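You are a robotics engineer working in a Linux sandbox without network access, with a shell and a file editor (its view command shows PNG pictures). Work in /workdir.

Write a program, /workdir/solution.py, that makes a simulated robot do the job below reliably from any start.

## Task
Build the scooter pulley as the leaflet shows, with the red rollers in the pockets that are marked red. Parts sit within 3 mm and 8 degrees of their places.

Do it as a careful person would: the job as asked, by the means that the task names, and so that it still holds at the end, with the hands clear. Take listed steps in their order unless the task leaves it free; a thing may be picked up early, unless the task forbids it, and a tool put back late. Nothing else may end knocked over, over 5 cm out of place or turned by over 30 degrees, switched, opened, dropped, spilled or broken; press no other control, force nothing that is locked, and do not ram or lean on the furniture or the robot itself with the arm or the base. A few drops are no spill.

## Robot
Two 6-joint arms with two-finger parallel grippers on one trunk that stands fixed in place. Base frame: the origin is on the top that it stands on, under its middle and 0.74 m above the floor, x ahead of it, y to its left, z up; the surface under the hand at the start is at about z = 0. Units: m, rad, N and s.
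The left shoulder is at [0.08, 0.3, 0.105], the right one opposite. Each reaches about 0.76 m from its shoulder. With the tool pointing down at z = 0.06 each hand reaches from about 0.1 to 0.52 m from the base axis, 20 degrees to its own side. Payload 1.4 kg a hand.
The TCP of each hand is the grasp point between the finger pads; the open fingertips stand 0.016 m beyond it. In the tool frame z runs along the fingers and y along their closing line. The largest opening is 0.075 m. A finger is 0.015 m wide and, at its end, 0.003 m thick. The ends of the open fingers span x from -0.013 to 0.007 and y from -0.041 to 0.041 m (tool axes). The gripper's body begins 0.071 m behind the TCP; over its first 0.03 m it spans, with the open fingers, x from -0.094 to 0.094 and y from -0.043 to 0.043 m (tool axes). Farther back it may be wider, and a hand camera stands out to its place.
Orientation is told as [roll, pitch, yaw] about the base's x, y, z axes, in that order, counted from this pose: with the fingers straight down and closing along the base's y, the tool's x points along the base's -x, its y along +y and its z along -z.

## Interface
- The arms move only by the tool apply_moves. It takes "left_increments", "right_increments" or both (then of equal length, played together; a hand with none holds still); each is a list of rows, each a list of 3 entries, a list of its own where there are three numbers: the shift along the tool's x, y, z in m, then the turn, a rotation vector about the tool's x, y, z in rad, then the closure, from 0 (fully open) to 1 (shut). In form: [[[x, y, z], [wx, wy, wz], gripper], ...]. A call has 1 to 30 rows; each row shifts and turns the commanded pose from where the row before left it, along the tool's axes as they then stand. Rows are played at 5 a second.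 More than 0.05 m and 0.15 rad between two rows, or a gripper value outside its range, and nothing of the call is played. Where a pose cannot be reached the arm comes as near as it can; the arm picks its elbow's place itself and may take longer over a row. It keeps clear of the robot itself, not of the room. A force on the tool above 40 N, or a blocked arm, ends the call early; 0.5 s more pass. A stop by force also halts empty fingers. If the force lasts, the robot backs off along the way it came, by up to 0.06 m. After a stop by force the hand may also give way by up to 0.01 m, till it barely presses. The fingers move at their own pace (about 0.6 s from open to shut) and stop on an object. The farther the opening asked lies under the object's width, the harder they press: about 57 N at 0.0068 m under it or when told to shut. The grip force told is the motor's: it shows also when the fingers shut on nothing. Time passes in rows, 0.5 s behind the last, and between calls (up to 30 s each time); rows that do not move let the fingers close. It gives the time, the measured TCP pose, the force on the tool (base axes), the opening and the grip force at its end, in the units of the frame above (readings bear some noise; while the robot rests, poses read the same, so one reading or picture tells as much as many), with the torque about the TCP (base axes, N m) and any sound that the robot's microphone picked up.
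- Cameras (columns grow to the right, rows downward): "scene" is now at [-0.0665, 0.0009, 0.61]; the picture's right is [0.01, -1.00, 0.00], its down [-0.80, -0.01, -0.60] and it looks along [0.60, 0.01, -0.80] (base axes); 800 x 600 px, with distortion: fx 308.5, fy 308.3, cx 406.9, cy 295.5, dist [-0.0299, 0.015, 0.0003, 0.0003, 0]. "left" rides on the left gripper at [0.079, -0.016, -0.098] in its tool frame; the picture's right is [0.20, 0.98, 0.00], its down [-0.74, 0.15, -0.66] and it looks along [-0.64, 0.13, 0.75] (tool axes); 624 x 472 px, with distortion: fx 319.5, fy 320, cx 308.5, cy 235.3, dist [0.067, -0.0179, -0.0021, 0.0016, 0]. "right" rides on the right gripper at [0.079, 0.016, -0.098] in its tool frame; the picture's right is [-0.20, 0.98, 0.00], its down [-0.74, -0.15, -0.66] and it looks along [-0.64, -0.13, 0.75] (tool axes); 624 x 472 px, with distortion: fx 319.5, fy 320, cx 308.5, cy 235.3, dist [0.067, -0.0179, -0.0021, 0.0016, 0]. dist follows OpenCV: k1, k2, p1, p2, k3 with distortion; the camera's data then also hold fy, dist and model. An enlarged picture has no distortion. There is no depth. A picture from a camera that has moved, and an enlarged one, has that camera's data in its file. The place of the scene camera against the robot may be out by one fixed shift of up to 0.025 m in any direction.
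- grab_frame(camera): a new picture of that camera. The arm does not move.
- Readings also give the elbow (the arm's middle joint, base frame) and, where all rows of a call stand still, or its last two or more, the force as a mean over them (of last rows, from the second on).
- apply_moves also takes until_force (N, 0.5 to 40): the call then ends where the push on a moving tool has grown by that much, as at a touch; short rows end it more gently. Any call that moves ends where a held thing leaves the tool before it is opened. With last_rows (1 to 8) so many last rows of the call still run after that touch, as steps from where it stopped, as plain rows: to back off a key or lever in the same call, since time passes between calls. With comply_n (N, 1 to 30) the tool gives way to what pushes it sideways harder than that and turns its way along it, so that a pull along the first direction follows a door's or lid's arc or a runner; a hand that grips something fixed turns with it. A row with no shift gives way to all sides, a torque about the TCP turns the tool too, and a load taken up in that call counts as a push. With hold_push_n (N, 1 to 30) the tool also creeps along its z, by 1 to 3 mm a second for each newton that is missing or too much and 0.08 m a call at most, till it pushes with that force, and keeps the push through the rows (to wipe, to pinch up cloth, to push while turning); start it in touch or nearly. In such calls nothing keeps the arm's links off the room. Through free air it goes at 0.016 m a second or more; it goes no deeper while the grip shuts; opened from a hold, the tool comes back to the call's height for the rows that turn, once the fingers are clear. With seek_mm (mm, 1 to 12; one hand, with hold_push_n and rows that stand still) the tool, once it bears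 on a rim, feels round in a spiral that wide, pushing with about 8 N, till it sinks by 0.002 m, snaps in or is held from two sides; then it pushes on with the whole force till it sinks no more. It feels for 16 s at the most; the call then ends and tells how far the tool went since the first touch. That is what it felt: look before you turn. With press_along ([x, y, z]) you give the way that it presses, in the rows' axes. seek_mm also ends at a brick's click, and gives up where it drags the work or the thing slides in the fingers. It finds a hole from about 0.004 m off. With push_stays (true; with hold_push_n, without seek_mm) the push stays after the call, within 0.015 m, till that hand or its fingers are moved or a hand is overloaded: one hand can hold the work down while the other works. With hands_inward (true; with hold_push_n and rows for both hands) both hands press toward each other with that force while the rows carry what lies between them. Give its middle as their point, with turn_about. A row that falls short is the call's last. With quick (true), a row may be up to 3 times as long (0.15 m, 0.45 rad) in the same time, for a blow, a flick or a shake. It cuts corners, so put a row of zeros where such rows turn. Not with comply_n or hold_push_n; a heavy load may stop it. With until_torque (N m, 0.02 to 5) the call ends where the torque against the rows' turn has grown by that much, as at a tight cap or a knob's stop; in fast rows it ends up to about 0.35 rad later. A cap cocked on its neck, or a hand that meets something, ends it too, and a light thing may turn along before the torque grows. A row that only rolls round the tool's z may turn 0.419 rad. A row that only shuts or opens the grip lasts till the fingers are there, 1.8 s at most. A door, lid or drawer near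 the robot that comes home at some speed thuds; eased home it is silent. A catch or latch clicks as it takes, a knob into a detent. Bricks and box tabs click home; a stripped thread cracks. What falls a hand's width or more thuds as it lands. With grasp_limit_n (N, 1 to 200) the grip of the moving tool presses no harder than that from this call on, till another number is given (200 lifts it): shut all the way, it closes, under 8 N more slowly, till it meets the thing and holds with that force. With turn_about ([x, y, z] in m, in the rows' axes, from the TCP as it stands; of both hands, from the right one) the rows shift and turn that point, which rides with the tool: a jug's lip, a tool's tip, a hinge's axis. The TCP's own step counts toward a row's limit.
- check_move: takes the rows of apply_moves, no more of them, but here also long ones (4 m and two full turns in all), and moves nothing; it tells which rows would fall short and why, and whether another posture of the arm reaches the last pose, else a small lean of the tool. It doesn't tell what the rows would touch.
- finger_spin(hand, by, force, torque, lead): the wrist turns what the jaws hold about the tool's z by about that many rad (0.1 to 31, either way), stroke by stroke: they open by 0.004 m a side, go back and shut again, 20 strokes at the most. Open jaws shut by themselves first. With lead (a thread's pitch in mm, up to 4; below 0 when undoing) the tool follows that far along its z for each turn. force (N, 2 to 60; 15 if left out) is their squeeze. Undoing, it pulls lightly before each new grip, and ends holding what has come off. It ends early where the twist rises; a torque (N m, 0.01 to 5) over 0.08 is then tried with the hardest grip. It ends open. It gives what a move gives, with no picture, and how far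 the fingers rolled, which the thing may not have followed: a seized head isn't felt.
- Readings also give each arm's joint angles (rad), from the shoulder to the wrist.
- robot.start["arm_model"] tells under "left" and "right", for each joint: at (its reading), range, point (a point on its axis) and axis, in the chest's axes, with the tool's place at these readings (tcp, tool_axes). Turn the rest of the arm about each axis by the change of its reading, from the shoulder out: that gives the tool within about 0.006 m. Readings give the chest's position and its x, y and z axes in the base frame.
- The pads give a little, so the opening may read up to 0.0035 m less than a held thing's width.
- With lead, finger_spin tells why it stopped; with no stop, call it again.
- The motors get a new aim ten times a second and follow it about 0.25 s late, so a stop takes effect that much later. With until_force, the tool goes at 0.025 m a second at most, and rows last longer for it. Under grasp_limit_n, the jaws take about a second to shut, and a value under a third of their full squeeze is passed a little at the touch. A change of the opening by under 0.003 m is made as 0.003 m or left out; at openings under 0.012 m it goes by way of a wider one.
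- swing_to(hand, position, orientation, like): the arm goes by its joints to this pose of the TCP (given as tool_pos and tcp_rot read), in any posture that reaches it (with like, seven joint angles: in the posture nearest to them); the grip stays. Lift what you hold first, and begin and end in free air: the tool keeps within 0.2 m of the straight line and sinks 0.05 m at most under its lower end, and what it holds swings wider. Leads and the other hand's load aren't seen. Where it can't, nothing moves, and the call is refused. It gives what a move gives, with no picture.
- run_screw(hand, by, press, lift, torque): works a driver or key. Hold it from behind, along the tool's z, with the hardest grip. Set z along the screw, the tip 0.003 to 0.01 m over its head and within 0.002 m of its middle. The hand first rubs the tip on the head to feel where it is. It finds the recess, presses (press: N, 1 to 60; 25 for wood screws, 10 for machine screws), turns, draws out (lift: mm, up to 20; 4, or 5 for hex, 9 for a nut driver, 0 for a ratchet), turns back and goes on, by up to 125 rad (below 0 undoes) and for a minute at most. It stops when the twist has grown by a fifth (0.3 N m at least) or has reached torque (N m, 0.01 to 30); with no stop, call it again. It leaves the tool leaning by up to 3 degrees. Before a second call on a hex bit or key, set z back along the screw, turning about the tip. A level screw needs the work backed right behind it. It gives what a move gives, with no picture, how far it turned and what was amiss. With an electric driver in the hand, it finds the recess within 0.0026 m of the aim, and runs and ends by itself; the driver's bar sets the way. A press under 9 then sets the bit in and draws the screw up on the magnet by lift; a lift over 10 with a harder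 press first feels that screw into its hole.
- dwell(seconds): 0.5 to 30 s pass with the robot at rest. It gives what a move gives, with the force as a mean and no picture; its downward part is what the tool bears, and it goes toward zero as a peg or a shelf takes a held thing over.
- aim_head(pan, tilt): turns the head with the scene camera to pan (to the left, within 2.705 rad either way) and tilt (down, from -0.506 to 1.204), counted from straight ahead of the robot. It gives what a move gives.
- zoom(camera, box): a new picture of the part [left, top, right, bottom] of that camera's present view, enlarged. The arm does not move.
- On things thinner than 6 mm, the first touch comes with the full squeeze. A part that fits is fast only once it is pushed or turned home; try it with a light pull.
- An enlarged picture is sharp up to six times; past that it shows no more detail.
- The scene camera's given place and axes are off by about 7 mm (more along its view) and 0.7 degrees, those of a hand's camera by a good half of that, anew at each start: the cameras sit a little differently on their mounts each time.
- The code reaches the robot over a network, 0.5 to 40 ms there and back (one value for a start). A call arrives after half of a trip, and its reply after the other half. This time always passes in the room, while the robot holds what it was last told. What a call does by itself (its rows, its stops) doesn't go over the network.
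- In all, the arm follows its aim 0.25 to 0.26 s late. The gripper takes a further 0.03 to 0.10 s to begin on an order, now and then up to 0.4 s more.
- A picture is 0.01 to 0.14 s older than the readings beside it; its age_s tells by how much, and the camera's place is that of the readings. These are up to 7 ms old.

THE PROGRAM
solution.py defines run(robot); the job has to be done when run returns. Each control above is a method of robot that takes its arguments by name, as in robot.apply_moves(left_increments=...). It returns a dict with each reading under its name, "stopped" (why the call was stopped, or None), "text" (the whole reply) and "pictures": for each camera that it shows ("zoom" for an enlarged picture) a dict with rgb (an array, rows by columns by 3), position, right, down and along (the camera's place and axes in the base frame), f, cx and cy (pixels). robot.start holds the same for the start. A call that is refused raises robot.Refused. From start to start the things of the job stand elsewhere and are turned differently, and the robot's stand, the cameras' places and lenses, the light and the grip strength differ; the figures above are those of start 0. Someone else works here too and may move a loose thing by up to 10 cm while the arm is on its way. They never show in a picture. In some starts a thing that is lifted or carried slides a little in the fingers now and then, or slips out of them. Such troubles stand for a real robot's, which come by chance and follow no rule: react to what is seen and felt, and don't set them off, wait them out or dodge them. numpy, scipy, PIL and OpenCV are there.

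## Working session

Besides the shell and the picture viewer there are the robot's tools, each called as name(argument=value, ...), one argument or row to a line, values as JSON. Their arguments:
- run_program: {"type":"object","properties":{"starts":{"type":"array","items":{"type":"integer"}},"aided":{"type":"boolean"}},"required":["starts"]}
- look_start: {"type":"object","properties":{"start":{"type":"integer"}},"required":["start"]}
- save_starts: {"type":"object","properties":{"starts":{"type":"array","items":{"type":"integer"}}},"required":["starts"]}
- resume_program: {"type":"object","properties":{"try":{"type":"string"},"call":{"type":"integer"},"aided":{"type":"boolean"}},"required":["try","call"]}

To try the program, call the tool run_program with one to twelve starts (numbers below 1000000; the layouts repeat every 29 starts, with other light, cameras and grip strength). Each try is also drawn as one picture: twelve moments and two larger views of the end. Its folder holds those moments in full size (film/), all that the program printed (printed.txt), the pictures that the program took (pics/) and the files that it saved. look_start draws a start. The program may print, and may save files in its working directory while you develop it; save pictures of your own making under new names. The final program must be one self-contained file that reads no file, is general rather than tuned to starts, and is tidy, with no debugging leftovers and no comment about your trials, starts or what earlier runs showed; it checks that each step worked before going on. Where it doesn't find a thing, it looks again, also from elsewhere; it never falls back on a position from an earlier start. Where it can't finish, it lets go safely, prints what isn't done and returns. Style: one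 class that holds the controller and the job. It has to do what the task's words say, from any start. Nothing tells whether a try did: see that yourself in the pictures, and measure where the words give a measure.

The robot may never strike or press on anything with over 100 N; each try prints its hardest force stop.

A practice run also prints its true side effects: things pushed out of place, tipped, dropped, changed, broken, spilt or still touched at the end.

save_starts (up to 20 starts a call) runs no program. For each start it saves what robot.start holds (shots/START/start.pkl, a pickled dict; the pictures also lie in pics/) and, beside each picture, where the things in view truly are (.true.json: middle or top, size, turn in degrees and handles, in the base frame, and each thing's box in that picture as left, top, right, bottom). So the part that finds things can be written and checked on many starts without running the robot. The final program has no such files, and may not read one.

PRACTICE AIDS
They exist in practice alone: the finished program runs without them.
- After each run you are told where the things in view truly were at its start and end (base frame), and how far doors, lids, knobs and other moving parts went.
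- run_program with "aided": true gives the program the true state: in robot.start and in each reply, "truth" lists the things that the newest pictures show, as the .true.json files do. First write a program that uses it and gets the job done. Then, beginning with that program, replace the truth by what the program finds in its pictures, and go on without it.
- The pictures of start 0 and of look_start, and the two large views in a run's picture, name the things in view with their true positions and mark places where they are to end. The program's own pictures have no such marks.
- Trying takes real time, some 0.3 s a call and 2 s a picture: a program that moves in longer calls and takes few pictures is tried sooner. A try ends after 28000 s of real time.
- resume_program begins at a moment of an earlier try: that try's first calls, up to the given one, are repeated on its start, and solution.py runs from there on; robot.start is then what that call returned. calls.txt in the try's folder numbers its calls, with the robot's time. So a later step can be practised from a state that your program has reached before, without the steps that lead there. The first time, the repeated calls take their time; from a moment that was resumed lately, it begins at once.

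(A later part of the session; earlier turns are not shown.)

```bash
cd /workdir && cat src/00_header.py src/70_job.py | head -620
```

```text
"""Builds the scooter pulley: boss, red rollers, yellow rollers, ramp plate, guide shoes.

The scene camera maps the board. A hand camera then fits edge models of the parts, of the sheave
and of the fingers to its pictures: that calibrates the arm, guides each grasp and each insertion,
and checks the result.
"""
from types import SimpleNamespace as Record

import cv2
import numpy as np
from scipy.ndimage import gaussian_filter1d
from scipy.optimize import least_squares
from scipy.sparse.csgraph import dijkstra
from scipy.spatial import KDTree
from scipy.spatial.transform import Rotation

PIXEL_MIDDLE = 0.5
EDGE_NOISE = 2.0
BOARD_TOP = 0.015
UP = np.array([0.0, 0.0, 1.0])


    # ------------------------------------------------------------ picking

    def sight(self, arm, part):
        """Looks at a lying part with the hand's camera and corrects its pose."""
        kind = part.kind
        view = self.screened(self.hand_look(arm, ball_round(part.T[:3, 3], kind.size + 0.016)))
        guesses = [pose(rz(yaw) @ part.T[:3, :3], part.T[:3, 3] + rise * UP) for rise in (0, 0.006) for yaw in (0, -0.15, 0.15)]
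        fit = favourite([rate(view, kind, *best_fit(view, kind.shape, [T], 0.014, height=0.003)) for T in guesses], 1.03)
        fit = favourite([fit, self.identify(view, kind, project(view, fit.seen[:3, 3]))])
        if fit.quality < kind.enough:
            self.forget(part)
            raise RuntimeError(f"the {kind.name} is no longer where it was seen")
        part.T = fit.T

    def forget(self, part):
        self.lying = [other for other in self.lying if other is not part]
        self.lost_at = part.T[:3, 3]

    def approach(self, plan):
        """Hovers over the part and looks, till the plan that follows from the picture suits the hand's pose."""
        arm, part = plan.arm, plan.part
        for _ in range(4):
            self.set_gap(arm, plan.width + max(FIT.spare, plan.manner.spare))
            expected = part.T @ plan.grasp @ plan.lead
            self.travel(arm, lifted(arm.name, angles_for(arm, expected)[0], HOVER))
            self.sight(arm, part)
            plan = self.plan([arm], [part])
            if (np.abs(between(expected, part.T @ plan.grasp @ plan.lead)) < np.repeat([0.012, 0.3], 3)).all():
                return plan
        raise RuntimeError(f"the pose of the {part.kind.name} is unclear")

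    def reach_for(self, plan):
        """Brings the open fingers round the part. A stretched arm has play, so it looks once more from just above."""
        arm, part = plan.arm, plan.part
        goal, middle = part.T @ plan.grasp, part.T[:3, 3]
        if plan.manner is STRETCH:
            self.land(arm, raised(arm.name, angles_for(arm, goal)[0], 0.012), 0.003)
            self.sight(arm, part)
            goal = shifted(goal, (part.T[:3, 3] - middle).clip(-0.006, 0.006))
            plan.grasp = inv(part.T) @ goal
        self.set_gap(arm, plan.width + plan.manner.spare)
        self.land(arm, angles_for(arm, goal @ plan.lead)[0])
        if plan.manner.press:
            self.move(arm, [(angles_for(arm, shifted(goal, -plan.manner.press * shallower(goal)))[0], 0.004, None)])

    def pick(self, plan):
        plan = self.approach(plan)
        arm, part, kind = plan.arm, plan.part, plan.part.kind
        self.reach_for(plan)
        self.grip(arm, 0)
        self.forget(part)
        turn, narrowest = plan.grasp[:3, :3].T, plan.width
        if plan.manner.low:
            turn = squared_up(kind, turn)
        if plan.manner is FREE:
            usual = grasps_of(kind)[0]
            turn, narrowest = usual[len(usual) // 2, :3, :3].T, min(width for _, width in kind.spans) / 1000
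        taken = pose(turn, (inv(self.tool(arm)) @ part.T)[:3, 3] * [1, 0, 1])
        arm.held = Record(kind=kind, T=taken, taken=taken, width=self.gap(arm) + 0.001, source=part.T, plan=plan,
                          fits=plan.manner is FIT)
        if not max(narrowest - 0.004, 0.001) < self.gap(arm) < plan.width + 0.0005:
            self.let_go(arm)
            raise RuntimeError(f"the fingers did not get the {kind.name}")

    def holds(self, arm):
        return self.gap(arm) > min(0.009, arm.held.plan.width - 0.002)

    def check_grip(self, arm):
        held = arm.held
        if not self.holds(arm):
            raise RuntimeError(f"the fingers have lost the {held.kind.name}")
        if held.fits and abs(self.gap(arm) - held.width) > 0.003:
            held.fits = False
            raise RuntimeError(f"the {held.kind.name} has turned in the fingers")

    def fetch(self, kind):
        """Picks up a part of this kind, unless it proves to be seated or the board has to come nearer first."""
        if self.missing(kind):
            self.search(kind)
        if self.found_seated(kind):
            return
        parts = self.at_hand(kind)
        try:
            arm = self.plan(self.arms, parts).arm
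        except RuntimeError:
            middle = parts[0].T[:3, 3]
            if far_off(middle) and on_board(self.board, middle) and self.board_slack > BOARD_PULL / 2:
                self.draw_board()
                return
            arm = self.visit(middle)
            if arm:
                self.sight(arm, parts[0])
            arm = self.plan(self.arms, parts).arm
        self.engage(arm)
        self.pick(self.plan([arm], parts))

    def draw_board(self):
        """Pulls the board a little nearer, by a block of the sheave's fixture, and maps it anew."""
        poses, way = board_grasps(self.board)
        gap, pull = 0.036, self.board_slack * way
        costs = np.array([sum(self.pose_costs(arm, T, gap, ((0, 0), (HOVER, 2))) for T in (poses, shifted(poses, pull)))
                          + 10 * np.abs(angles_for(arm, poses)[0][:, 4]) for arm in self.arms])
        if costs.min() == np.inf or apply(shifted(self.board, pull), BOARD.lines)[..., 0].min() < 0.1:
            raise RuntimeError("a part is out of reach, and the board can't be drawn nearer")
        j, k = np.unravel_index(np.argmin(costs), costs.shape)
        arm, before = self.arms[j], self.board[:3, 3]
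        self.engage(arm)
        self.set_gap(arm, gap)
        self.travel(arm, lifted(arm.name, angles_for(arm, poses[k])[0], HOVER))
        self.land(arm, angles_for(arm, poses[k])[0])
        self.grip(arm, 0)
        try:
            self.haul(arm, way, self.board_slack)
        finally:
            self.relax(arm)
            self.grip(arm, gap)
            self.follow_board(pull)
            self.board_slack -= np.linalg.norm(self.board[:3, 3] - before)

    def haul(self, arm, way, length):
        """Draws what the fingers hold along by nearly this length; the soft arm has to be aimed well ahead of it."""
        start = self.tool(arm)
        for ahead in np.arange(length, length + 0.05, 0.005):
            if self.gap(arm) < 0.01:
                raise RuntimeError("the fingers have no hold of the board")
            self.move(arm, [(angles_for(arm, shifted(start, ahead * way))[0], 0.003, None)])
            if (apply(self.tool(arm), FINGERTIP) - apply(start, FINGERTIP)) @ way > length - 0.003:
                return

    def at_hand(self, kind):
        """The parts of a kind to choose from; those that lie on the pulley have to go first."""
        parts = [part for part in self.lying if part.kind is kind]
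        return [part for part in parts if self.on_sheave(part.T[:3, 3])] or parts

    def engage(self, arm):
        if self.working is self.other(arm):
            self.park(self.working)
        self.working = arm
        if not arm.calibrated:
            self.calibrate(arm)

    # ------------------------------------------------------------ measuring at the sheave

    def see_load(self, arm, view):
        """Measures the held part, which may have slid or turned in the plane between the fingers.

        The plate may also have spun on its hub. A shoe is a little nearer than it looks, as its edges are rounded.
        """
        def fit_from(T):
            return rate(view, kind, fit_in_room(view, kind.shape, T, level_prior(T, **spreads)))

        held, kind, flat = arm.held, arm.held.kind, pose(rx(np.pi / 2))
        view = Record(**{**vars(view), "camera": flat @ arm.eye})
        T, spreads = flat @ held.taken, dict(shift=0.0015, height=0.0004, tilt=0.012, yaw=0.04)
        turns = [0] if kind.rests is ROLLER_RESTS else np.arange(-0.45, 0.46, 0.075)
        slid = best_fit(view, kind.shape, [pose(rz(turn) @ T[:3, :3], T[:3, 3]) for turn in turns], 0.009, **spreads)
        kept = fit_from(T)
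        best = favourite([kept] + [fit for fit in slid if rate(view, kind, fit).quality > kind.enough])
        if kind is PLATE:
            best = favourite([best] + [fit_from(best.T @ pose(rz(spin))) for spin in (-0.1, -0.05, 0.05, 0.1)], 1.03)
        if best is not kept or kind is PLATE and turn_between(best.T, T) > 0.04:
            held.taken = inv(flat) @ best.T
        held.T = shifted(inv(flat) @ best.T, 0.0015 * (kind is SHOE) * unit(arm.eye[:3, 3] * [1, 0, 1]))
        return best

    def see_sheave(self, view, covers=()):
        """Corrects the poses of the sheave and of the plate on it; the parts built in and the covers hide some of them."""
        whole = joined(self.sheave_shape, *self.solids([*self.built, *covers]))
        level = levelled(self.sheave, BOARD_TOP)
        fit, = best_fit(view, whole, [level], 0.007, tilt=0.01, yaw=0.05)
        for yaw in (0, 0.2, -0.2, 0.4, -0.4):
            if fit.share < 0.55:
                other = best_slide(view, whole, level @ pose(rz(yaw)), 0.02)
                fit = other if other.share > fit.share + 0.07 * (yaw != 0) else fit
        if fit.share < 0.4:
            raise RuntimeError("the sheave is no longer where it was seen")
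        self.sheave = fit.T
        others = [part for part in self.built if part.kind is not PLATE]
        view.screens = np.r_[view.screens, apply(fit.seen, joined(self.sheave_shape, *self.solids(others)).faces)]
        if self.plate():
            self.see_plate(view, covers, yaw_of(inv(level) @ fit.T))
        return fit

    def see_plate(self, view, covers, turned):
        """Corrects the plate's pose on the sheave. If no notch shows, the sheave is taken to have turned under it."""
        plate = self.plate()
        covered = joined(PLATE.shape, *[moved(inv(plate.T), solid) for solid in self.solids(covers)])
        level = self.sheave @ levelled(plate.T, PLATE_HEIGHT)
        points, along = seen_outline(view, covered, inv(view.camera) @ level, view.screens, 0.001)
        notch_shows = (np.abs((unit(points) * along).sum(1)) > 0.8).sum() >= 8
        yaws, spread = ((0, -0.035, 0.035, -0.07, 0.07), 0.03) if notch_shows else ([-turned], 0.0003)
        guesses = [level @ pose(rz(yaw)) for yaw in yaws]
        fits = [fit_in_room(view, covered, T, level_prior(T, 0.002, 0.0003, 0.01, spread), 0.0008) for T in guesses]
        best = favourite([rate(view, PLATE, fit) for fit in fits], 1.02)
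        plate.T = inv(self.sheave) @ best.T
        view.screens = np.r_[view.screens, apply(best.seen, PLATE.shape.faces)]

    def look_in_hand(self, arm):
        """Measures the sheave and the held part in one picture."""
        self.check_grip(arm)
        held = arm.held
        load = ball_round(apply(self.tool(arm), held.T[:3, 3]), held.kind.size + 0.005)
        view = self.hand_look(arm, np.r_[apply(self.sheave, arc(0.054, 0.024, count=12)), load])
        self.see_sheave(behind(view, apply(inv(arm.eye) @ held.T, held.kind.shape.faces)))
        self.see_load(arm, self.screened(view))

    def inspect(self, arm, place, unsure=False):
        """The pose, in the sheave's frame, of the part at this seat; None if none is to be seen there."""
        kind = place.kind
        view = self.hand_look(arm, apply(self.sheave, np.r_[arc(0.056, 0.02, count=12), arc(0.053, 0.048, count=12)]))
        self.see_sheave(view, [Record(kind=kind, T=place.home)])
        home = self.sheave @ place.home
        spreads = dict(shift=place.play[0], height=place.play[1], tilt=0.003 if kind is BOSS else 0.03, yaw=0.05)
        guesses = [shifted(home, height * UP) for height in np.arange(0, place.entry - place.home[2, 3] + 0.002, 0.002)]
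        fits = [fit_in_room(view, kind.shape, home, level_prior(home, **spreads))]
        fit = favourite([rate(view, kind, fit) for fit in fits + best_fit(view, kind.shape, guesses, 0.005, **spreads)])
        if fit.quality - FLATTERY * (unsure and not kind.colour) < 0.9 * kind.enough:
            return None
        return inv(self.sheave) @ fit.T

    # ------------------------------------------------------------ placing

    def choose_seat(self, arm):
        """The seat for the held part, and the part's pose over it in the sheave's frame: None if it can't get there."""
        kind, grasps = arm.held.kind, inv(arm.held.T)[None]
        seats = self.seats_for(kind)
        cost = self.place_costs(arm, kind, seats, grasps, arm.held.width)[0]
        detours = self.detour(arm, self.place_poses(kind, seats, grasps, lambda s: s.entry))[0]
        j, k = np.unravel_index(np.argmin(detours if self.on_posts(arm) else cost + 0.3 * detours), cost.shape)
        return seats[j], seats[j].T @ kind.alike[k] if arm.held.fits and cost[j, k] < np.inf else None

    def on_posts(self, arm):
        """Whether the hand holds the plate down between the posts."""
        x, y, z = self.carried_pose(arm)[:3, 3]
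        return arm.held.kind is PLATE and np.hypot(x, y) < 0.008 and z < 0.04

    def over(self, arm, place, target, at):
        """The angles that hold the part at a point given in the seat's axes."""
        T = self.sheave @ shifted(target, place.axes[:3, :3] @ at)
        angles, room = angles_for(arm, T @ inv(arm.held.T))
        if room < 0:
            raise RuntimeError(f"the {arm.held.kind.name} can't be brought to its seat as it is held")
        return angles

    def carried_pose(self, arm):
        """The held part's pose in the sheave's frame."""
        return inv(self.sheave) @ self.tool(arm) @ arm.held.T

    def lower(self, arm, place, target):
        """Sinks the part into its seat, with a few newtons at most; whether it went in.

        Slanting fingers may come to bear on the sheave first, so a part that was pushed on may stand a little higher.
        """
        if place.kind is SHOE:
            return self.slide_down(arm, place, target)
        for beyond in (0, 0.003, 0.006):
            self.move(arm, [(self.over(arm, place, target, (place.release - beyond) * UP), 0.005, None)])
            self.look_in_hand(arm)
            if self.carried_pose(arm)[2, 3] < place.caught + min(beyond, 0.001):
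                return True
        return False

    def slide_down(self, arm, place, target):
        """Sinks a shoe with its back leaning on the post.

        It also leans toward the plate's notch, more so each time that its foot comes to bear on the plate:
        that turns the post to the notch. A plate that lies too far out is drawn back with the foot.
        """
        def go(*points):
            self.move(arm, [(self.over(arm, place, target, at), 0.004, None) for at in points])

        go(0.0465 * UP)
        notch = notch_offset(self.plate().T, place)[1]
        side = notch + np.clip(0.8 * notch, -0.001, 0.001)
        for attempt in range(6):
            lean = 0.006 + 0.0004 * attempt
            go([lean, side, 0.0435])
            for beyond in (0.001, 0.004, 0.007):
                go([lean, side, place.release - beyond])
                self.look_in_hand(arm)
                _, aside, height = off_seat(place, target, self.carried_pose(arm))[:3]
                outward, notch, risen = notch_offset(self.plate().T, place)
                caught = height - min(risen, 0) < place.caught
                if caught or height > 0.047:
                    return caught
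                if self.plate().T[:3, 2] @ place.axes[:3, 0] > 0.018:
                    break
            back = [0.0005 if outward > 0.0005 else lean, side]
            side += (1 + attempt / 4) * np.clip(1.2 * (notch - aside), -0.0009, 0.0009)
            go([*back, 0.037 - beyond], [*back, 0.0435], [0.002, side, 0.0435])
        return False

    def thread(self, arm, place, target):
        """Lines the plate's notches up over the posts, and brings it down between them."""
        for _ in range(4):
            self.land(arm, raised(arm.name, self.over(arm, place, target, place.entry * UP), 0.019), hop=0.008)
            self.look_in_hand(arm)
            miss = off_seat(place, target, self.carried_pose(arm))
            if np.hypot(*miss[:2]) + PLATE.size * abs(miss[5]) < 0.0025:
                break
        self.move(arm, [(self.over(arm, place, target, (place.entry + 0.003) * UP), 0.005, None)])

    def insert(self, arm, place, target):
        """Lines the held part up just over its seat till the picture agrees, and sinks it in; whether that worked."""
        plate, entry, pushes = place.kind is PLATE, place.entry * UP, 0
        if not self.on_posts(arm):
            self.carry(arm, raised(arm.name, self.over(arm, place, target, entry), 0.027 if plate else 0.014))
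        self.look_in_hand(arm)
        if plate and not self.on_posts(arm):
            self.thread(arm, place, target)
        for attempt in range(14):
            self.land(arm, self.over(arm, place, target, entry), 0.0004 + 0.7 * place.slack[1], 0.007 if plate else 0.013)
            self.look_in_hand(arm)
            miss = off_seat(place, target, shifted(self.carried_pose(arm), -entry))
            if (np.abs(miss) < place.slack * (1 + attempt / 10)).all():
                if plate or self.lower(arm, place, target):
                    return True
                pushes += 1
            if pushes == (3 if place.kind is SHOE else 5):
                break
        return False

    def let_go(self, arm):
        """Opens the fingers a little and draws the hand back."""
        plan, arm.held = arm.held.plan, None
        self.relax(arm)
        self.grip(arm, self.gap(arm) + plan.manner.parting)
        if plan.manner is SCOOP:
            self.move(arm, [(angles_for(arm, self.tool(arm) @ plan.lead)[0], 0.008, None)])
        self.move(arm, [(raised(arm.name, self.angles(arm), HOVER), 0.012, None)])

    def confirm(self, arm, place, unsure=False):
        """Counts the part as built in where it sits in its seat; else it is to be picked up again."""
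        self.grip(arm, 0.07)
        T = self.inspect(arm, place, unsure)
        if T is None:
            raise RuntimeError(f"the {place.kind.name} is not at its seat")
        if seated(place, T) and (place.kind is not PLATE or all(notch_fits(T, s) for s in self.seats_for(SHOE))):
            self.count_in(place, T)
        else:
            self.lying.append(Record(kind=place.kind, T=self.sheave @ T))

    def found_seated(self, kind):
        """Takes a better look at a small part that seems to lie just off a seat; whether it sits in it after all."""
        for part in self.at_hand(kind) if kind is not PLATE else []:
            for place in self.seats_for(kind):
                home = (self.sheave @ place.home)[:3, 3]
                arm = np.linalg.norm(part.T[:3, 3] - home) < 0.012 and self.visit(home)
                T = self.inspect(arm, place, unsure=True) if arm else None
                if T is not None and seated(place, T):
                    self.forget(part)
                    self.count_in(place, T)
                    return True
        return False

    def count_in(self, place, T):
        self.open_seats = [other for other in self.open_seats if other is not place]
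        self.built.append(Record(kind=place.kind, T=T, seat=place))

    def reopen(self, part):
        self.built = [other for other in self.built if other is not part]
        self.open_seats.append(part.seat)
        self.lying.append(Record(kind=part.kind, T=self.sheave @ part.T))

    def set_down(self, arm):
        """Puts the held part on the board."""
        held, T = arm.held, self.release_pose(arm)
        self.carry(arm, raised(arm.name, angles_for(arm, T @ inv(held.T))[0], 0.012))
        self.check_grip(arm)
        goal = T @ inv(held.T)
        self.see_load(arm, self.hand_look(arm, ball_round(apply(self.tool(arm), held.T[:3, 3]), held.kind.size + 0.015)))
        goal = shifted(goal, (T - goal @ held.T)[:3, 3] - 0.001 * UP)
        self.move(arm, [(angles_for(arm, goal)[0], 0.006, None)])
        middle = np.r_[apply(self.tool(arm), held.T[:3, 3])[:2], T[2, 3]]
        self.lying.append(Record(kind=held.kind, T=pose(settling(held.kind, T[None, :3, :3])[0][0], middle)))
        self.let_go(arm)

    # ------------------------------------------------------------ the job

    def build_in(self, arm):
        """Fits the held part. One that doesn't go in is set down; if it is a shoe, the plate is to be lined up anew."""
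        place, target = self.choose_seat(arm)
        if target is not None and self.insert(arm, place, target) or self.on_posts(arm):
            self.let_go(arm)
            self.confirm(arm, place)
            return
        self.set_down(arm)
        if target is not None:
            print(f"Setback: the {place.kind.name} does not go into its seat")
            if place.kind is SHOE:
                self.reopen(self.plate())

    def advance(self):
        """Takes the leaflet's next step."""
        if not any(arm.held for arm in self.arms):
            self.fetch(next(kind for kind in KINDS if self.seats_for(kind)))
        for arm in self.arms:
            if arm.held:
                self.build_in(arm)

    def review(self):
        """Looks the finished pulley over; a shoe that has ridden up is to be fitted again."""
        arm = self.visit(apply(self.sheave, 0.02 * UP))
        if not arm:
            raise RuntimeError("no hand's camera gets to see the pulley")
        for part in [part for part in self.built if part.kind is SHOE]:
            T = self.inspect(arm, part.seat)
            part.T = part.T if T is None else T
            if T is None or not seated(part.seat, T):
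                self.reopen(part)

    def recover(self):
        """Takes stock after a setback. A part that was lost over a seat may have fallen into it."""
        for arm in self.arms:
            if arm.held and not self.holds(arm):
                seats, at = self.seats_for(arm.held.kind), self.carried_pose(arm)[:3, 3]
                self.lost_at = apply(self.sheave, np.minimum(at, [1, 1, 0.036]))
                self.let_go(arm)
                for place in seats:
                    if np.linalg.norm(at[:2] - place.T[:2, 3]) < 0.01:
                        self.confirm(arm, place, unsure=True)
        if not any(arm.held for arm in self.arms):
            self.survey()

    def assemble(self):
        """Fits part after part; gives up after some tries in a row that bring no headway."""
        trouble, most, tries = None, 0, 0
        while self.open_seats or trouble:
            if tries == 7:
                raise RuntimeError(trouble or "a part does not stay in its seat")
            try:
                if trouble:
                    self.recover()
                trouble = None
                if self.open_seats:
                    self.advance()
                if not self.open_seats:
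                    self.review()
            except self.setbacks as setback:
                trouble = setback
                print("Setback:", setback)
            most, tries = (len(self.built), 0) if len(self.built) > most else (most, tries + 1)

    def withdraw(self):
        """Sets down what is still held, and folds the arms."""
        for _ in range(3):
            try:
                for arm in self.arms:
                    if arm.held and self.holds(arm):
                        self.set_down(arm)
                self.park_both()
                return
            except self.setbacks as setback:
                print("Setback:", setback)

    def build(self):
        try:
            self.find_work()
            self.survey()
            self.outset = self.overview()
            self.assemble()
            print("The pulley is built.")
        except self.setbacks as trouble:
            print("Stopped:", trouble)
            left = [place.kind for place in self.open_seats] if self.built else KINDS
            print("Not done:", ", ".join(kind.name for kind in left) or "the last check")
        self.withdraw()


def run(robot):
    PulleyBuilder(robot).build()
```

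```bash
cd /workdir && sed -n 1,330p src/60_class.py
```

```text
# ---------------------------------------------------------------- the controller and the job

class PulleyBuilder:
    def __init__(self, robot):
        self.robot = robot
        self.setbacks = (RuntimeError, robot.Refused)
        self.state = robot.start
        self.scene = view_of(robot.start["pictures"]["scene"])
        self.arms = [self.new_arm(name) for name in SIDE]
        self.random = np.random.default_rng(0)
        self.sheave = self.board = self.leaflet = self.outset = self.working = self.lost_at = None
        self.sheave_shape = sheave_shape()
        self.board_slack = BOARD_PULL
        self.open_seats = []
        self.built = []
        self.lying = []

    def new_arm(self, name):
        view, tool = view_of(self.state["pictures"][name]), told_pose(self.state, name)
        return Record(name=name, view=view, eye=inv(tool) @ view.told, command=tool, closure=0.0, held=None,
                      errors=np.zeros(len(ERROR_SPREADS)), calibrated=False, adrift=False,
                      bias=np.zeros(6), lag=np.array([0.0045, 0.013, 0.007, 0.0055, 0.007, 0.005]))

    # ------------------------------------------------------------ moving

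    def angles(self, arm):
        return told_angles(self.state, arm.name)

    def tool(self, arm):
        return tool_at(arm, self.angles(arm))

    def gap(self, arm):
        return self.state[arm.name + "_finger_gap"]

    def other(self, arm):
        return self.arms[arm is self.arms[0]]

    def play(self, arm, aims):
        """Commands rows of joint angles."""
        aims = np.clip(aims, LOWEST + 0.006, HIGHEST - 0.006)
        for first in range(0, len(aims), 30):
            rows = []
            for T in forward(arm.name, aims[first:first + 30]):
                step, arm.command = between(arm.command, T), T
                rows.append([step[:3].tolist(), step[3:].tolist(), arm.closure])
            self.state = self.robot.apply_moves(**{arm.name + "_increments": rows})
            if self.state["stopped"] or "out of reach" in self.state["text"]:
                arm.command, arm.bias, arm.adrift = forward(arm.name, self.angles(arm)), np.zeros(6), True
                raise RuntimeError(f"a move ended early: {self.state['stopped'] or 'out of reach'}")

    def settle(self, arm):
        """Rows add up small errors; a swing on the spot ties the robot's command to the one kept here."""
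        angles = np.clip(self.angles(arm), LOWEST + 0.01, HIGHEST - 0.01)
        T = forward(arm.name, angles)
        turn = Rotation.from_matrix(T[:3, :3] @ TOOL[:3, :3].T).as_euler("xyz")
        try:
            self.state = self.robot.swing_to(hand=arm.name, position=T[:3, 3].tolist(), orientation=turn.tolist(),
                                             like=as_told(angles, arm.name))
        except self.robot.Refused:
            if not arm.adrift:
                return
        arm.command, arm.bias, arm.adrift = T, np.zeros(6), False

    def aim(self, arm):
        return inverse(arm.name, arm.command)[0]

    def move(self, arm, legs, learn=0.0):
        """Moves through legs of (angles, stride, via). Each joint is aimed past its goal by what friction holds back.

        learn is the share of the miss at the end that is made up for in the moves to come.
        """
        at, aims = self.angles(arm), []
        for goal, stride, via in legs:
            way = goal - (at if via is None else curve(at, via, goal, np.array([[0.8]]))[0])
            heading = np.sign(way) * (np.abs(way) > arm.lag / 3)
            aims += aims[-1:]
            aims += list(paced(arm.name, aims[-1] if aims else self.aim(arm), goal + arm.bias + arm.lag * heading, stride, via))
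            at = goal
        self.play(arm, aims)
        arm.bias += learn * np.clip(at - self.angles(arm), -0.03, 0.03)

    def relax(self, arm):
        """Takes the strain off the arm, so that the hand stays put when the fingers open."""
        self.move(arm, [(self.angles(arm), 0.01, None)])

    def set_gap(self, arm, gap):
        arm.closure = float(np.clip(1 - gap / 0.075, 0, 1))

    def grip(self, arm, gap):
        self.set_gap(arm, gap)
        self.play(arm, [self.aim(arm)] * 2)

    def pillars(self, without):
        things = [part_pillars(part.kind, part.T) for part in self.lying if part is not without]
        things += [part_pillars(part.kind, self.sheave @ part.T) - [0, 0, 0, 0.005 * (part.kind.rests is ROLLER_RESTS)]
                   for part in self.built]
        return np.concatenate(things + [carried(self.sheave, SHEAVE_PILLARS), carried(self.board, BOARD_PILLARS)])

    def bumps(self):
        return np.r_[self.pillars(None), carried(self.board, HOLDERS)]

    def clearance(self, arm, angles, gap, without=None, load=None):
        """How far the arm stays from everything but the part named; load: balls that the hand carries.

        The other arm doesn't count while it is the one at work: it is parked before this one moves.
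        """
        links, hand = arm_balls(arm, angles, gap)
        if load is not None:
            hand = np.concatenate([hand, carried(tool_at(arm, angles), load)], -2)
        whole, other = np.concatenate([links, hand], -2), self.other(arm)
        foot = pose(None, arm.errors[18:])
        stands = carried(foot, [[0, 0, 0.05, 0.055], [0.06, 0.3, 0.13, 0.055], [0.06, -0.3, 0.13, 0.055]])
        ground = BOARD_TOP * (self.board is None or on_board(self.board, hand[..., :3], hand[..., 3:] + 0.002))
        apart = [(hand[..., 2] - hand[..., 3] - ground).min(-1),
                 off_pillars(hand, stands),
                 off_pillars(whole, carried(foot, [[-0.01, 0, 0.7, 0.05]])),
                 off_balls(hand, links[..., :8, :])]
        if other is not self.working:
            apart += [off_balls(whole, np.concatenate(arm_balls(other, self.angles(other), self.gap(other)))) - 0.02]
        if self.leaflet is not None:
            apart += [off_pillars(hand, self.pillars(without)), off_leaflet(whole, self.leaflet)]
        return np.min(apart, 0)

    def at_cruise(self, arm, angles):
        """The angles as far up toward the cruising height as the arm goes freely."""
        climb = CRUISE - tool_at(arm, angles)[2, 3]
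        options = np.array([lifted(arm.name, angles, share * max(climb, 0), tilt)
                            for share in (1, 0.6, 0.3, 0) for tilt in (2, 0, 4)])
        free = np.minimum(self.clearance(arm, options, self.gap(arm)), 0.01)
        return options[np.argmax(free - (inverse(arm.name, forward(arm.name, options))[1] < 0.015))]

    def way_between(self, arm, start, end):
        """Angles to pass through, so that the arm keeps clear and the hand stays near the straight line."""
        gap = max(self.gap(arm), 0.075 * (1 - arm.closure))
        load = arm.held and load_balls(arm.held.kind, arm.held.T)
        shares = np.linspace(0, 1, 21)[:, None]
        ends = forward(arm.name, np.array([start, end]))[:, :3, 3]
        straight = ends[0] + shares * (ends[1] - ends[0])
        via, spread = (start + end) / 2, 0.05 + 0.2 * min(np.abs(end - start).max(), 1.5)
        for attempt in range(12):
            vias = via + spread * 0.8 ** attempt * np.r_[np.zeros((1, 6)), self.random.normal(size=(30, 6))]
            angles = curve(start, vias, end, shares)
            T = forward(arm.name, angles)
            free = self.clearance(arm, angles, gap, load=load)
            outside = np.maximum(LOWEST + 0.02 - angles, angles - HIGHEST + 0.02).max(-1)
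            outside = np.maximum(outside, 0.02 - inverse(arm.name, T)[1]).clip(0)
            stray = np.linalg.norm(T[..., :3, 3] - straight, axis=-1).max(-1)
            cost = (3000 * (0.025 - free).clip(0) ** 2 + 30 * outside).sum(-1) + 4 * stray
            cost += 0.3 * np.linalg.norm(vias - (start + end) / 2, axis=-1)
            best = np.argmin(cost)
            via = vias[best]
            clear = free[best].min() > min(0.012, free[best, [0, -1]].min() - 0.002) and not outside[best, 1:-1].any()
            if clear and (attempt > 2 or stray[best] < 0.02):
                return via
        if free[best].min() < min(0.002, free[best, 0] - 0.001):
            raise RuntimeError("there is no clear way for the arm")
        return via

    def rise(self, arm):
        self.move(arm, [(self.at_cruise(arm, self.angles(arm)), 0.02, None)])
        self.settle(arm)

    def travel(self, arm, goal):
        """Up, across and down to the goal's angles."""
        if arm.adrift:
            self.rise(arm)
        start, end = self.at_cruise(arm, self.angles(arm)), self.at_cruise(arm, goal)
        via = self.way_between(arm, start, end)
        self.move(arm, [(start, 0.02, None), (end, 0.03 if arm.held else 0.045, via)])
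        self.settle(arm)
        if np.abs(goal - end).max() > 1e-4:
            self.move(arm, [(goal, 0.012, None)])

    def skim(self, arm, route, goal):
        """Angles that take the held part along a route as low as the arm clears everything; None where it can't."""
        load, balls = arm.held.T[:3, 3], load_balls(arm.held.kind, arm.held.T)
        lengths = np.linalg.norm(np.diff(route, axis=0), axis=1)
        count = int(lengths.sum() / 0.008) + 10
        route, run = resampled(route, lengths, count), np.linspace(0, lengths.sum(), count)
        postures = self.angles(arm) + np.r_[[[0]], eased(count - 1)] * (goal - self.angles(arm))
        heights = np.arange(0.02, 0.15, 0.004)
        angles, room = bearing_load(arm, postures, load, np.stack([np.insert(route, 2, height, 1) for height in heights]))
        free = np.array([self.clearance(arm, level, self.gap(arm), load=balls) for level in angles]) > SKIM
        free &= off_pillars(carried(tool_at(arm, angles), balls), carried(self.board, HOLDERS)) > SKIM / 3
        lowest = heights[np.argmax(free, 0)]
        apart = (np.abs(run - run[:, None]) - 0.008).clip(0)
        angles, room = bearing_load(arm, postures, load, np.c_[route, (lowest - 1.5 * apart).max(1)])
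        if room.min() > 0.005 and self.clearance(arm, angles, self.gap(arm), load=balls).min() > SKIM / 2:
            return angles
        return None

    def carry(self, arm, goal):
        """Brings the held part to the goal's angles slowly and low, so that little happens if it slips out."""
        if arm.adrift:
            self.settle(arm)
        ends = np.array([(tool_at(arm, angles) @ arm.held.T)[:2, 3] for angles in (self.angles(arm), goal)])
        for route in open_route(self.board, self.bumps(), *ends, arm.held.kind.size), ends:
            way = self.skim(arm, route, goal)
            if way is not None:
                self.follow(arm, np.r_[[self.angles(arm)], way, [goal]])
                self.settle(arm)
                return
        self.travel(arm, goal)

    def follow(self, arm, way):
        """Moves along a line of angles at a slow and even pace."""
        T = forward(arm.name, way)
        rows = np.maximum(np.linalg.norm(np.diff(T[:, :3, 3], axis=0), axis=1) / 0.009, turn_between(T[1:], T[:-1]) / 0.09)
        way = resampled(way, rows, int(rows.sum()) + 3)
        self.play(arm, (way + arm.bias + arm.lag * np.tanh(np.gradient(way, axis=0) / 0.002))[1:])

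    def land(self, arm, goal, near=0.0012, hop=0.013):
        """Comes down on the goal's angles from a little above, till the readings agree."""
        for _ in range(4):
            self.move(arm, [(run_up(arm.name, goal, hop), 0.01, None), (goal, 0.006, None)], learn=0.4)
            miss = (self.tool(arm) - tool_at(arm, goal))[:3, 3]
            if np.linalg.norm(miss * [1, 1, 0.4]) < near:
                break

    def park(self, arm):
        """Folds the arm where it neither hides the board from the scene camera nor is near it."""
        now = self.angles(arm)
        options = np.array([[turn, shoulder, elbow, -shoulder - elbow - 0.35, 0, 0] for turn in np.arange(-2, 2.1, 0.2)
                            for shoulder, elbow in ((-0.6, 0.6), (-0.3, 0.5), (-0.05, 0.45))])
        cost = 0.02 * np.abs(options - now).sum(1) + 100 * (0.04 - self.clearance(arm, options, self.gap(arm))).clip(0)
        if self.board is not None:
            balls = np.concatenate(arm_balls(arm, options, self.gap(arm)), -2)
            spots = board_spots(self.board, 0.03)
            cost += 10 * in_shade(self.scene.camera[:3, 3], spots, balls).mean(1)
            cost -= 2 * np.linalg.norm(balls[..., None, :2] - spots[:, :2], axis=-1).min(-1).mean(-1) - options[:, 1]
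        goal = options[np.argmin(cost)]
        if np.abs(goal - now).max() > 0.1:
            self.travel(arm, goal)
        if arm is self.working:
            self.working = None

    def park_both(self):
        for arm in sorted(self.arms, key=lambda arm: arm is not self.working):
            self.park(arm)

    # ------------------------------------------------------------ looking

    def zoom(self, camera, wide, points):
        """An enlarged picture that holds the points (camera's axes)."""
        pixels = np.clip(project(wide, points), 0, wide.size)
        low, high = pixels.min(0), pixels.max(0)
        half = wide.size / 2 * np.clip(((high - low) / wide.size).max(), 1 / 6, 0.9)
        middle = np.clip((low + high) / 2, half, wide.size - half)
        box = [int(edge) for edge in np.r_[middle - half, middle + half]]
        return view_of(self.robot.zoom(camera=camera, box=box)["pictures"]["zoom"])

    def scene_look(self, points):
        view = self.zoom("scene", self.scene, apply(inv(self.scene.camera), points))
        view.camera = self.scene.camera
        return view

    def overview(self):
        """The scene camera's whole picture, with the balls of the arms that stand in it."""
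        view = view_of(self.robot.grab_frame(camera="scene")["pictures"]["scene"])
        view.camera, view.arms = self.scene.camera, self.both_arms()
        return view

    def both_arms(self):
        return np.concatenate([balls for arm in self.arms for balls in arm_balls(arm, self.angles(arm), self.gap(arm))])

    def hand_look(self, arm, points):
        camera = self.tool(arm) @ arm.eye
        view = self.zoom(arm.name, arm.view, apply(inv(camera), points))
        view.camera, view.screens = camera, apply(inv(arm.eye), fingers_shape(self.gap(arm)).faces)
        return view

    def find_sheave(self):
        """Finds the sheave, its marks, the board and the leaflet with the scene camera."""
        for place in grey_discs(self.scene, BOARD_TOP + 0.02, 5):
            view = self.scene_look(ball_round(place, 0.07))
            guesses = [pose(rz(yaw), place - 0.02 * UP) for yaw in np.radians(range(0, 120, 5))]
            fits = best_fit(view, self.sheave_shape, guesses, 0.02, keep=4, height=0.03, shift=0.03, tilt=0.02)
            fit = max(fits, key=lambda f: f.share)
            marked = marked_pockets(view, fit.seen)
            if fit.share < 0.45 or len(marked) != RED.count:
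                continue
            drop = (BOARD_TOP - fit.T[2, 3]) * UP
            self.scene.camera = shifted(self.scene.camera, drop)
            self.sheave = pose(rz(yaw_of(fit.T)), fit.T[:3, 3] + drop)
            self.sheave_shape, self.open_seats = sheave_shape(marked), seats_of(marked)
            self.board = levelled(find_board(self.scene, self.sheave).T, BOARD_TOP)
            self.leaflet = levelled(find_leaflet(self.scene, self.board).T, 0)
            return True
        return False

    def find_work(self):
        """Looks for the sheave as things stand, then with the arms folded, then with the head turned."""
        pan, tilt = self.state["head pan, tilt"]
        turns = [0, 0.4, -0.4]
        while not self.find_sheave():
            if not turns:
                raise RuntimeError("no sheave with three red marks is to be seen")
            self.park_both()
            self.state = self.robot.aim_head(pan=pan + turns.pop(0), tilt=tilt)
            self.scene = view_of(self.robot.grab_frame(camera="scene")["pictures"]["scene"])

    def follow_board(self, pull):
        """Finds the sheave, the board and the parts again, after they went along with any share of a pull."""
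        self.park_both()
        halfway = shifted(levelled(self.sheave, BOARD_TOP), pull / 2)
        view = self.scene_look(ball_round(apply(halfway, 0.02 * UP), 0.09))
        fits = best_fit(view, self.pulley(), [halfway @ pose(rz(yaw)) for yaw in (0, -0.05, 0.05)], 0.028)
        before, self.sheave = self.board, levelled(max(fits, key=lambda fit: fit.share).T, BOARD_TOP)
        self.outset = self.overview()
        self.board = levelled(find_board(self.outset, self.sheave).T, BOARD_TOP)
        for part in self.lying:
            part.T = self.board @ inv(before) @ part.T
        self.survey()

    def missing(self, kind):
        return sum(s.kind is kind for s in self.open_seats) - sum(part.kind is kind for part in self.lying)

    def known(self, view, kind, pixel):
        """Whether a line of sight leads to something that is on the map already."""
        things = [(self.sheave @ part.T, part.kind) for part in self.built if part.kind is kind]
        things += [(part.T, part.kind) for part in self.lying]
        balls = [np.r_[T[:3, 3], 0.7 * max(other.size, kind.size)] for T, other in things]
        if kind is RED:
            balls += [np.r_[mark, 0.006] for mark in apply(self.sheave, arc(0.05, 0.023, count=6))]
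        if kind.colour is None:
            balls.append(np.r_[apply(self.sheave, 0.02 * UP), 0.052])
        balls = carried(inv(view.camera), np.reshape(balls, (-1, 4)))
        return (np.linalg.norm(np.cross(balls[:, :3], unit(rays(view, pixel))), axis=1) < balls[:, 3]).any()

    def levels_under(self, view, kind, pixel):
```

```bash
cd /workdir && sed -n 330,610p src/60_class.py
```

```text
    def levels_under(self, view, kind, pixel):
        """The heights of what may bear a part that is seen at this pixel: the pulley, the board or the table."""
        def place(level):
            return onto_level(view, view.camera, pixel, level + 0.008)[0]

        tops = [0.031] if self.plate() else [0.043, 0.028] if kind is PLATE else [0.0225, 0.017, 0.01]
        levels = [BOARD_TOP + top for top in tops if self.on_sheave(place(BOARD_TOP + top))]
        if not (levels and self.on_sheave(place(BOARD_TOP))):
            levels.insert(0, BOARD_TOP * on_board(self.board, place(BOARD_TOP)))
        return levels

    def identify(self, view, kind, pixel, askew=True):
        """The best fit of a part at this pixel, whatever bears it; lying any way, or else only as it should."""
        fits = []
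        for level in self.levels_under(view, kind, pixel):
            fit = spot(view, kind, pixel, kind.rests if askew else kind.rests[:1], level)
            fits.append(tumbled(view, kind, fit, pixel, level) if askew else fit)
            if self.on_sheave(fits[-1].T[:3, 3]) and not (kind.colour or view.changes):
                fits[-1].quality -= FLATTERY
        return favourite(fits, 1)

    def on_sheave(self, point):
        return np.linalg.norm(point[:2] - self.sheave[:2, 3]) < 0.05

    def plate(self):
        return next((part for part in self.built if part.kind is PLATE), None)

    def solids(self, parts):
        """The faces of parts, in the sheave's frame."""
        return [shape(apply(part.T, part.kind.shape.faces)) for part in parts]

    def pulley(self):
        return joined(self.sheave_shape, *self.solids(self.built))

    def screened(self, view):
        """The view, told of the pulley and of the leaflet that stand in its way."""
        faces = np.r_[apply(self.sheave, self.pulley().faces), apply(self.leaflet, fan(LEAFLET.lines[:, 0]).faces)]
        return behind(view, apply(inv(view.camera), faces))

    def gather(self, views, kind, margin=0.0):
        """Adds the parts of a kind that pictures show to the map; a boss only if it stands, as any block looks like one that lies."""
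        found = []
        for view in map(self.screened, views if self.missing(kind) else []):
            pixels = [pixel for pixel in candidates(view, kind, self.board, margin) if not self.known(view, kind, pixel)]
            found += [(self.identify(view, kind, pixel, kind is not BOSS), view) for pixel in pixels[:kind.count + 4]]
        for fit, view in sorted(found, key=lambda pair: -pair[0].quality):
            new = not self.known(view, kind, project(view, fit.seen[:3, 3]))
            if new and fit.quality > kind.enough and self.missing(kind) > 0:
                self.lying.append(Record(kind=kind, T=fit.T, quality=fit.quality))

    def survey(self):
        """Maps the parts on the board with the scene camera; those on the pulley or behind an arm stay on the map."""
        self.park_both()
        self.lying = [part for part in self.lying if self.on_sheave(part.T[:3, 3])
                      or in_shade(self.scene.camera[:3, 3], part.T[None, :3, 3], self.both_arms())[0]]
        views = [self.scene_look(apply(self.board, [[x + dx, y, 0.01] for dx in (-0.13, 0.13) for y in (-0.15, 0.15)]))
                 for x in (-0.24, 0, 0.24)]
        for kind in (PLATE, RED, YELLOW, SHOE, BOSS):
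            self.gather(views, kind)

    def search(self, kind):
        """Looks for parts that aren't on the map: on the board and round it, then with the hands' cameras.

        While one of the kind is at hand, the hands look only at the pulley, where a stray part would be in the way.
        """
        if self.working:
            self.survey()
        if self.missing(kind) and not kind.colour:
            self.trace(kind)
        for cell in board_spots(self.board, 0.3, ASTRAY) if kind.colour else []:
            if self.missing(kind) and inside(self.scene, project(self.scene, apply(inv(self.scene.camera), cell))):
                self.gather([self.scene_look(cell + arc(0.2, 0, count=8))], kind, ASTRAY)
        cells, arms = board_spots(self.board, 0.12, ASTRAY / 2), self.both_arms()
        unseen = np.mean([in_shade(self.scene.camera[:3, 3], cells + shift, arms) for shift in arc(0.05, 0, count=6)], 0)
        far = np.linalg.norm(cells - (self.sheave[:3, 3] if self.lost_at is None else self.lost_at), axis=1)
        for k, cell in enumerate([apply(self.sheave, 0.02 * UP), *cells[np.argsort(far - 0.3 * unseen)]]):
            if not self.missing(kind) or k and self.at_hand(kind):
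                return
            arm = self.visit(cell)
            if arm:
                self.gather([self.hand_look(arm, cell + arc(0.13, 0, count=8))], kind, ASTRAY)
        if not self.at_hand(kind):
            raise RuntimeError(f"no {kind.name} is to be seen")

    def trace(self, kind):
        """Looks for a grey part, which no colour gives away, wherever the scene has changed since the job began."""
        now, fits = self.overview(), []
        now.mask = changed_pixels(self.outset, now)
        places = patches(now, kind.size, 50)
        shaded = in_shade(now.camera[:3, 3], places, np.r_[now.arms, self.outset.arms])
        for place in places[on_board(self.board, places, ASTRAY) & ~shaded][:4]:
            view = self.screened(self.scene_look(ball_round(place, kind.size + 0.03)))
            view.changes = now
            fits.append(self.identify(view, kind, project(view, apply(inv(view.camera), place))))
        if fits and favourite(fits, 1).quality > 0.9 * kind.enough:
            self.lying.append(Record(kind=kind, T=favourite(fits, 1).T, quality=favourite(fits, 1).quality))

    def stations(self, arm, middle, roll, tilt=0.1, lean=0.0, back=0.2):
        """Angles, the least tilted first, from which the hand's camera sees a point and the arm keeps clear."""
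        options = []
        for more in np.arange(0, 0.8, 0.1):
            R = rz(bearing_of(arm.name, middle)) @ ry(-tilt - more) @ rx(lean) @ upright(roll)
            T = pose(R, middle - R @ (arm.eye[:3, 3] + back * unit(np.array([-0.42, 0.1 * SIDE[arm.name], 0.9]))))
            options.append(shifted(T, max(0, back - 0.09 - T[2, 3]) * UP))
        angles, room = angles_for(arm, np.array(options))
        return angles[(room > 0.05) & (self.clearance(arm, angles, 0.075) > 0.015)]

    def visit(self, middle):
        """Brings a hand's camera to where it looks down on a point; gives the arm, if one gets there."""
        for arm in sorted(self.arms, key=lambda arm: (arm is not self.working, not arm.calibrated)):
            options = np.concatenate([self.stations(arm, middle, roll)[:1] for roll in np.linspace(-1.8, 1.8, 9)])
            if len(options):
                self.engage(arm)
                steepness = unit((tool_at(arm, options) @ arm.eye)[:, :3, 3] - middle)[:, 2]
                cost = np.abs(options - self.angles(arm)).sum(1) + 20 * (0.8 - steepness).clip(0)
                self.set_gap(arm, 0.075)
                self.travel(arm, options[np.argmin(cost)])
                return arm
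        return None

    def calibrate(self, arm):
        """Learns where the camera sits by the fingers and how the joints are off, from sights of the sheave."""
        self.set_gap(arm, 0.075)
        if self.other(arm).calibrated:
            arm.errors[18:] = self.other(arm).errors[18:]
        middle, sights = apply(self.sheave, 0.02 * UP), []
        for stance in ((0, 0.1, 0, 0.215), (1.1, 0, 0.2, 0.19), (1.7, 0.35, -0.1, 0.19),
                       (-0.3, 0.4, 0, 0.19), (-1.1, 0, -0.2, 0.19), (-1.7, 0.35, 0.1, 0.19)):
            for angles in self.stations(arm, middle, *stance)[:1]:
                self.travel(arm, angles)
                view = self.hand_look(arm, np.r_[ball_round(middle, 0.065 if sights else 0.09), self.fingertips(arm)])
                if not sights:
                    self.find_fingers(arm, view)
                fit = best_slide(view, self.pulley(), self.sheave, 0.02 if sights else 0.06)
                if fit.share > 0.45:
                    sights.append((self.angles(arm), fit.seen))
                    arm.errors = calibrated(arm, sights, levelled(self.sheave, BOARD_TOP))
        if len(sights) < 3:
            raise RuntimeError("the hand's camera does not find the sheave")
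        arm.calibrated = True

    def fingertips(self, arm):
        half = self.gap(arm) / 2 + 0.012
        return apply(self.tool(arm), [[-0.01, y, z] for y in (-half, half) for z in (-0.015, 0.02)])

    def find_fingers(self, arm, view):
        fingers = fingers_shape(self.gap(arm))
        seen, _ = slide_search(view, fingers, inv(arm.eye), 0.012)
        fit = fit_pose(view, fingers, seen, loose(0.005, 0.005), spreads=(0.002, 0.0012, 0.0007, 0.0004, 0.00025))
        if fit.share > 0.4:
            arm.eye = inv(fit.T)
            view.camera, view.screens = self.tool(arm) @ arm.eye, apply(fit.T, fingers.faces)

    # ------------------------------------------------------------ planning

    def pose_costs(self, arm, T, gap, heights, without=None):
        """How awkward tool poses are, together with the way up from them; infinite where they can't be used."""
        flat = T.reshape(-1, 4, 4)
        cost = np.full(len(flat), np.inf)
        angles, room = angles_for(arm, flat)
        open_to = np.nonzero((room > 0.025) & (flat[:, 2, 2] < -0.33))[0]
        if len(open_to):
            above = np.array([lifted(arm.name, angles[open_to], height, tilt) for height, tilt in heights])
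            room = np.minimum(room[open_to], inverse(arm.name, forward(arm.name, above))[1].min(0))
            free = self.clearance(arm, above, gap, without).min(0)
            cost[open_to] = np.where((room > 0.025) & (free > -0.001), 1.5 * (slant(arm, flat[open_to]) - 0.45) ** 2
                                     + 2 * (1 - room / 0.12).clip(0) + 3 * (1 - free / 0.004).clip(0), np.inf)
        return cost.reshape(T.shape[:-2])

    def pick_costs(self, arm, part, T, gap):
        """How awkward it is to take a part at tool poses T; more so where something hides it from the camera."""
        eyes, middle = (T @ arm.eye)[..., None, :3, 3] + HOVER * UP, part.T[:3, 3]
        line = np.insert(middle + np.linspace(0.15, 0.9, 12)[:, None] * (eyes - middle), 3, 0, -1)
        blind = off_pillars(line, self.pillars(part)) < 0
        return self.pose_costs(arm, T, gap, ((0, 0), (0.012, 2), (HOVER, 2)), part) + self.detour(arm, T) + 10 * blind

    def place_poses(self, kind, seats, grasps, height):
        """Tool poses by grasp, seat and turn of the part."""
        targets = np.array([shifted(self.sheave @ s.T, height(s) * UP) for s in seats])
        return targets[:, None] @ kind.alike @ grasps[:, None, None]

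    def place_costs(self, arm, kind, seats, grasps, width):
        T = self.place_poses(kind, seats, grasps, lambda s: s.release + 0.002)
        rise = max(seats[0].entry - seats[0].release, 0.015 * (kind is PLATE))
        cost = self.pose_costs(arm, T, width + 0.005, ((0, 0), (rise + 0.004, 0), (rise + 0.02, 2)))
        return cost + (kind is SHOE) * 250 * (slant(arm, T) - 0.9).clip(0) ** 2

    def detour(self, arm, T):
        """A cost for how far tool poses are turned from the present one."""
        return turn_between(T, self.tool(arm)) * 0.1 + turn_between(T, self.tool(arm)).clip(0, 0.4)

    def direct_plans(self, arm, parts):
        """For each part, the least awkward way to take it straight to a seat; what no relay could spare isn't counted."""
        kind = parts[0].kind
        grasps, width = grasps_of(kind)
        placing = {one.name: self.place_costs(one, kind, self.seats_for(kind), grasps, width).min((1, 2)) for one in self.arms}
        least = min(100, *[placing[one.name].min() + NEW_ARM_COST * (not one.calibrated) for one in self.arms])
        for part in parts:
            T = part.T @ kind.alike @ grasps[:, None]
            cost = self.pick_costs(arm, part, T, width + FIT.spare) + placing[arm.name][:, None] - least
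            yield cheapest(arm, part, T, cost, width, FIT)

    def relay_plans(self, arm, parts):
        """Ways to pick a part up, so as to set it down where and how it can be taken to a seat."""
        for part in parts:
            for T, width in carrying_grasps(part):
                cost = self.pick_costs(arm, part, T, width + RELAY.spare) + righting_costs(part.kind, inv(part.T) @ T)
                yield cheapest(arm, part, T, cost + RELAY_COST, width, RELAY)

    def far_plans(self, arm, parts):
        """Ways to bring in a part that lies beyond the reach of level fingers; the plate only from its holder.

        Where the part seems to float, the stretched arm sags by that much, and has that much less room.
        """
        for part in parts:
            ground = BOARD_TOP * on_board(self.board, part.T[:3, 3]) + PLATE.rests[0].height * (part.kind is PLATE)
            sunk = pose(None, np.clip(ground - underside(part), -0.008, 0.004) * UP)
            if part.kind is not PLATE:
                for T, width, cost in stretching_grasps(part, bearing_of(arm.name, part.T[:3, 3])):
                    cost += self.pick_costs(arm, part, sunk @ T, width + STRETCH.spare)
                    yield cheapest(arm, part, T, cost, width, STRETCH)
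            elif beside_pillars(part.T[None, :3, 3], carried(self.board, HOLDERS[:1]))[0] < 0:
                for T, lead in scooping_grasps(part):
                    cost = sum(self.pick_costs(arm, part, sunk @ there, 0.003 + SCOOP.spare) for there in (T, T @ lead))
                    yield cheapest(arm, part, T, cost, 0.003, SCOOP, lead)

    def freeing_plans(self, arm, parts):
        """Ways to get a small part out of a tight place: as deep, and across as narrow a side, as can be."""
        for part in parts:
            for T, width in pinching_grasps(part) if part.kind is not PLATE else []:
                above = T[:, 2] @ np.r_[FINGERTIP, 1] - part.T[2, 3]
                cost = self.pick_costs(arm, part, T, width + FREE.spare) + 1000 * above + 400 * width
                yield cheapest(arm, part, T, cost, width, FREE)

    def plans(self, arms, parts):
        """Ways to pick up these parts; the clumsier ones are worked out only where the others won't do."""
        plans = []
        for ways in (self.direct_plans, self.relay_plans, self.far_plans, self.freeing_plans):
            plans += [plan for arm in arms for plan in ways(arm, parts)]
            if min(plan.cost for plan in plans) < (RELAY_COST if ways == self.direct_plans else np.inf):
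                break
        return plans

    def plan(self, arms, parts):
        """The best way to pick up one of these parts."""
        best = min(self.plans(arms, parts), key=lambda plan: plan.cost)
        if best.cost == np.inf:
            raise RuntimeError(f"the {parts[0].kind.name} is out of reach")
        return best

    def release_pose(self, arm):
        """Where and how to let the held part go on the board, so that it is best picked up again."""
        held, kind, manner, count = arm.held, arm.held.kind, arm.held.plan.manner, 4000
        spots = board_spots(self.board, 0.015)
        spots = spots[(beside_pillars(spots, self.bumps()) > kind.size + 0.02) & on_board(self.board, spots, -kind.size - 0.02)]
        yaws, pitches = self.random.uniform([0, -0.8], [2 * np.pi, 0.7], (count, 2)).T
        taken_at, rolls = held.source @ held.plan.grasp, self.random.uniform(-0.2, 0.2, count)
        hands = axis_turns(0, rolls) @ axis_turns(1, pitches / 4) @ taken_at if manner.low else TOOL @ axis_turns(1, pitches)
        R = (axis_turns(2, yaws) @ hands @ held.T)[:, :3, :3]
        spots, (lies, cost) = self.random.choice(spots, count), settling(kind, R)
        poses = standing(kind, R, spots)
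        tools = poses @ inv(held.T)
        cost += 3 * np.linalg.norm(spots - self.sheave[:3, 3], axis=1) + 2 * ~on_board(self.board, spots, -0.05)
        usable = np.argsort(cost + 100 * (angles_for(arm, tools)[1] < 0.05))[:400]
        leaving = tools[usable] @ np.array([[np.eye(4)], [held.plan.lead]])
        cost = cost[usable] + self.pose_costs(arm, leaving, held.width + manner.parting, ((0.001, 0), (HOVER, 2))).max(0)
        parts = [Record(kind=kind, T=standing(kind, lies[[k]], spots[[k]])[0], release=poses[k], cost=paid)
                 for paid, k in sorted(zip(cost, usable))[:30] if paid < np.inf]
        if not parts:
            return pose((taken_at @ held.T)[:3, :3], held.source[:3, 3])
        return min(self.plans(self.arms, parts), key=lambda plan: min(plan.cost, 50) + 0.5 * plan.part.cost).part.release

    def seats_for(self, kind):
        return [place for place in self.open_seats if place.kind is kind]
```

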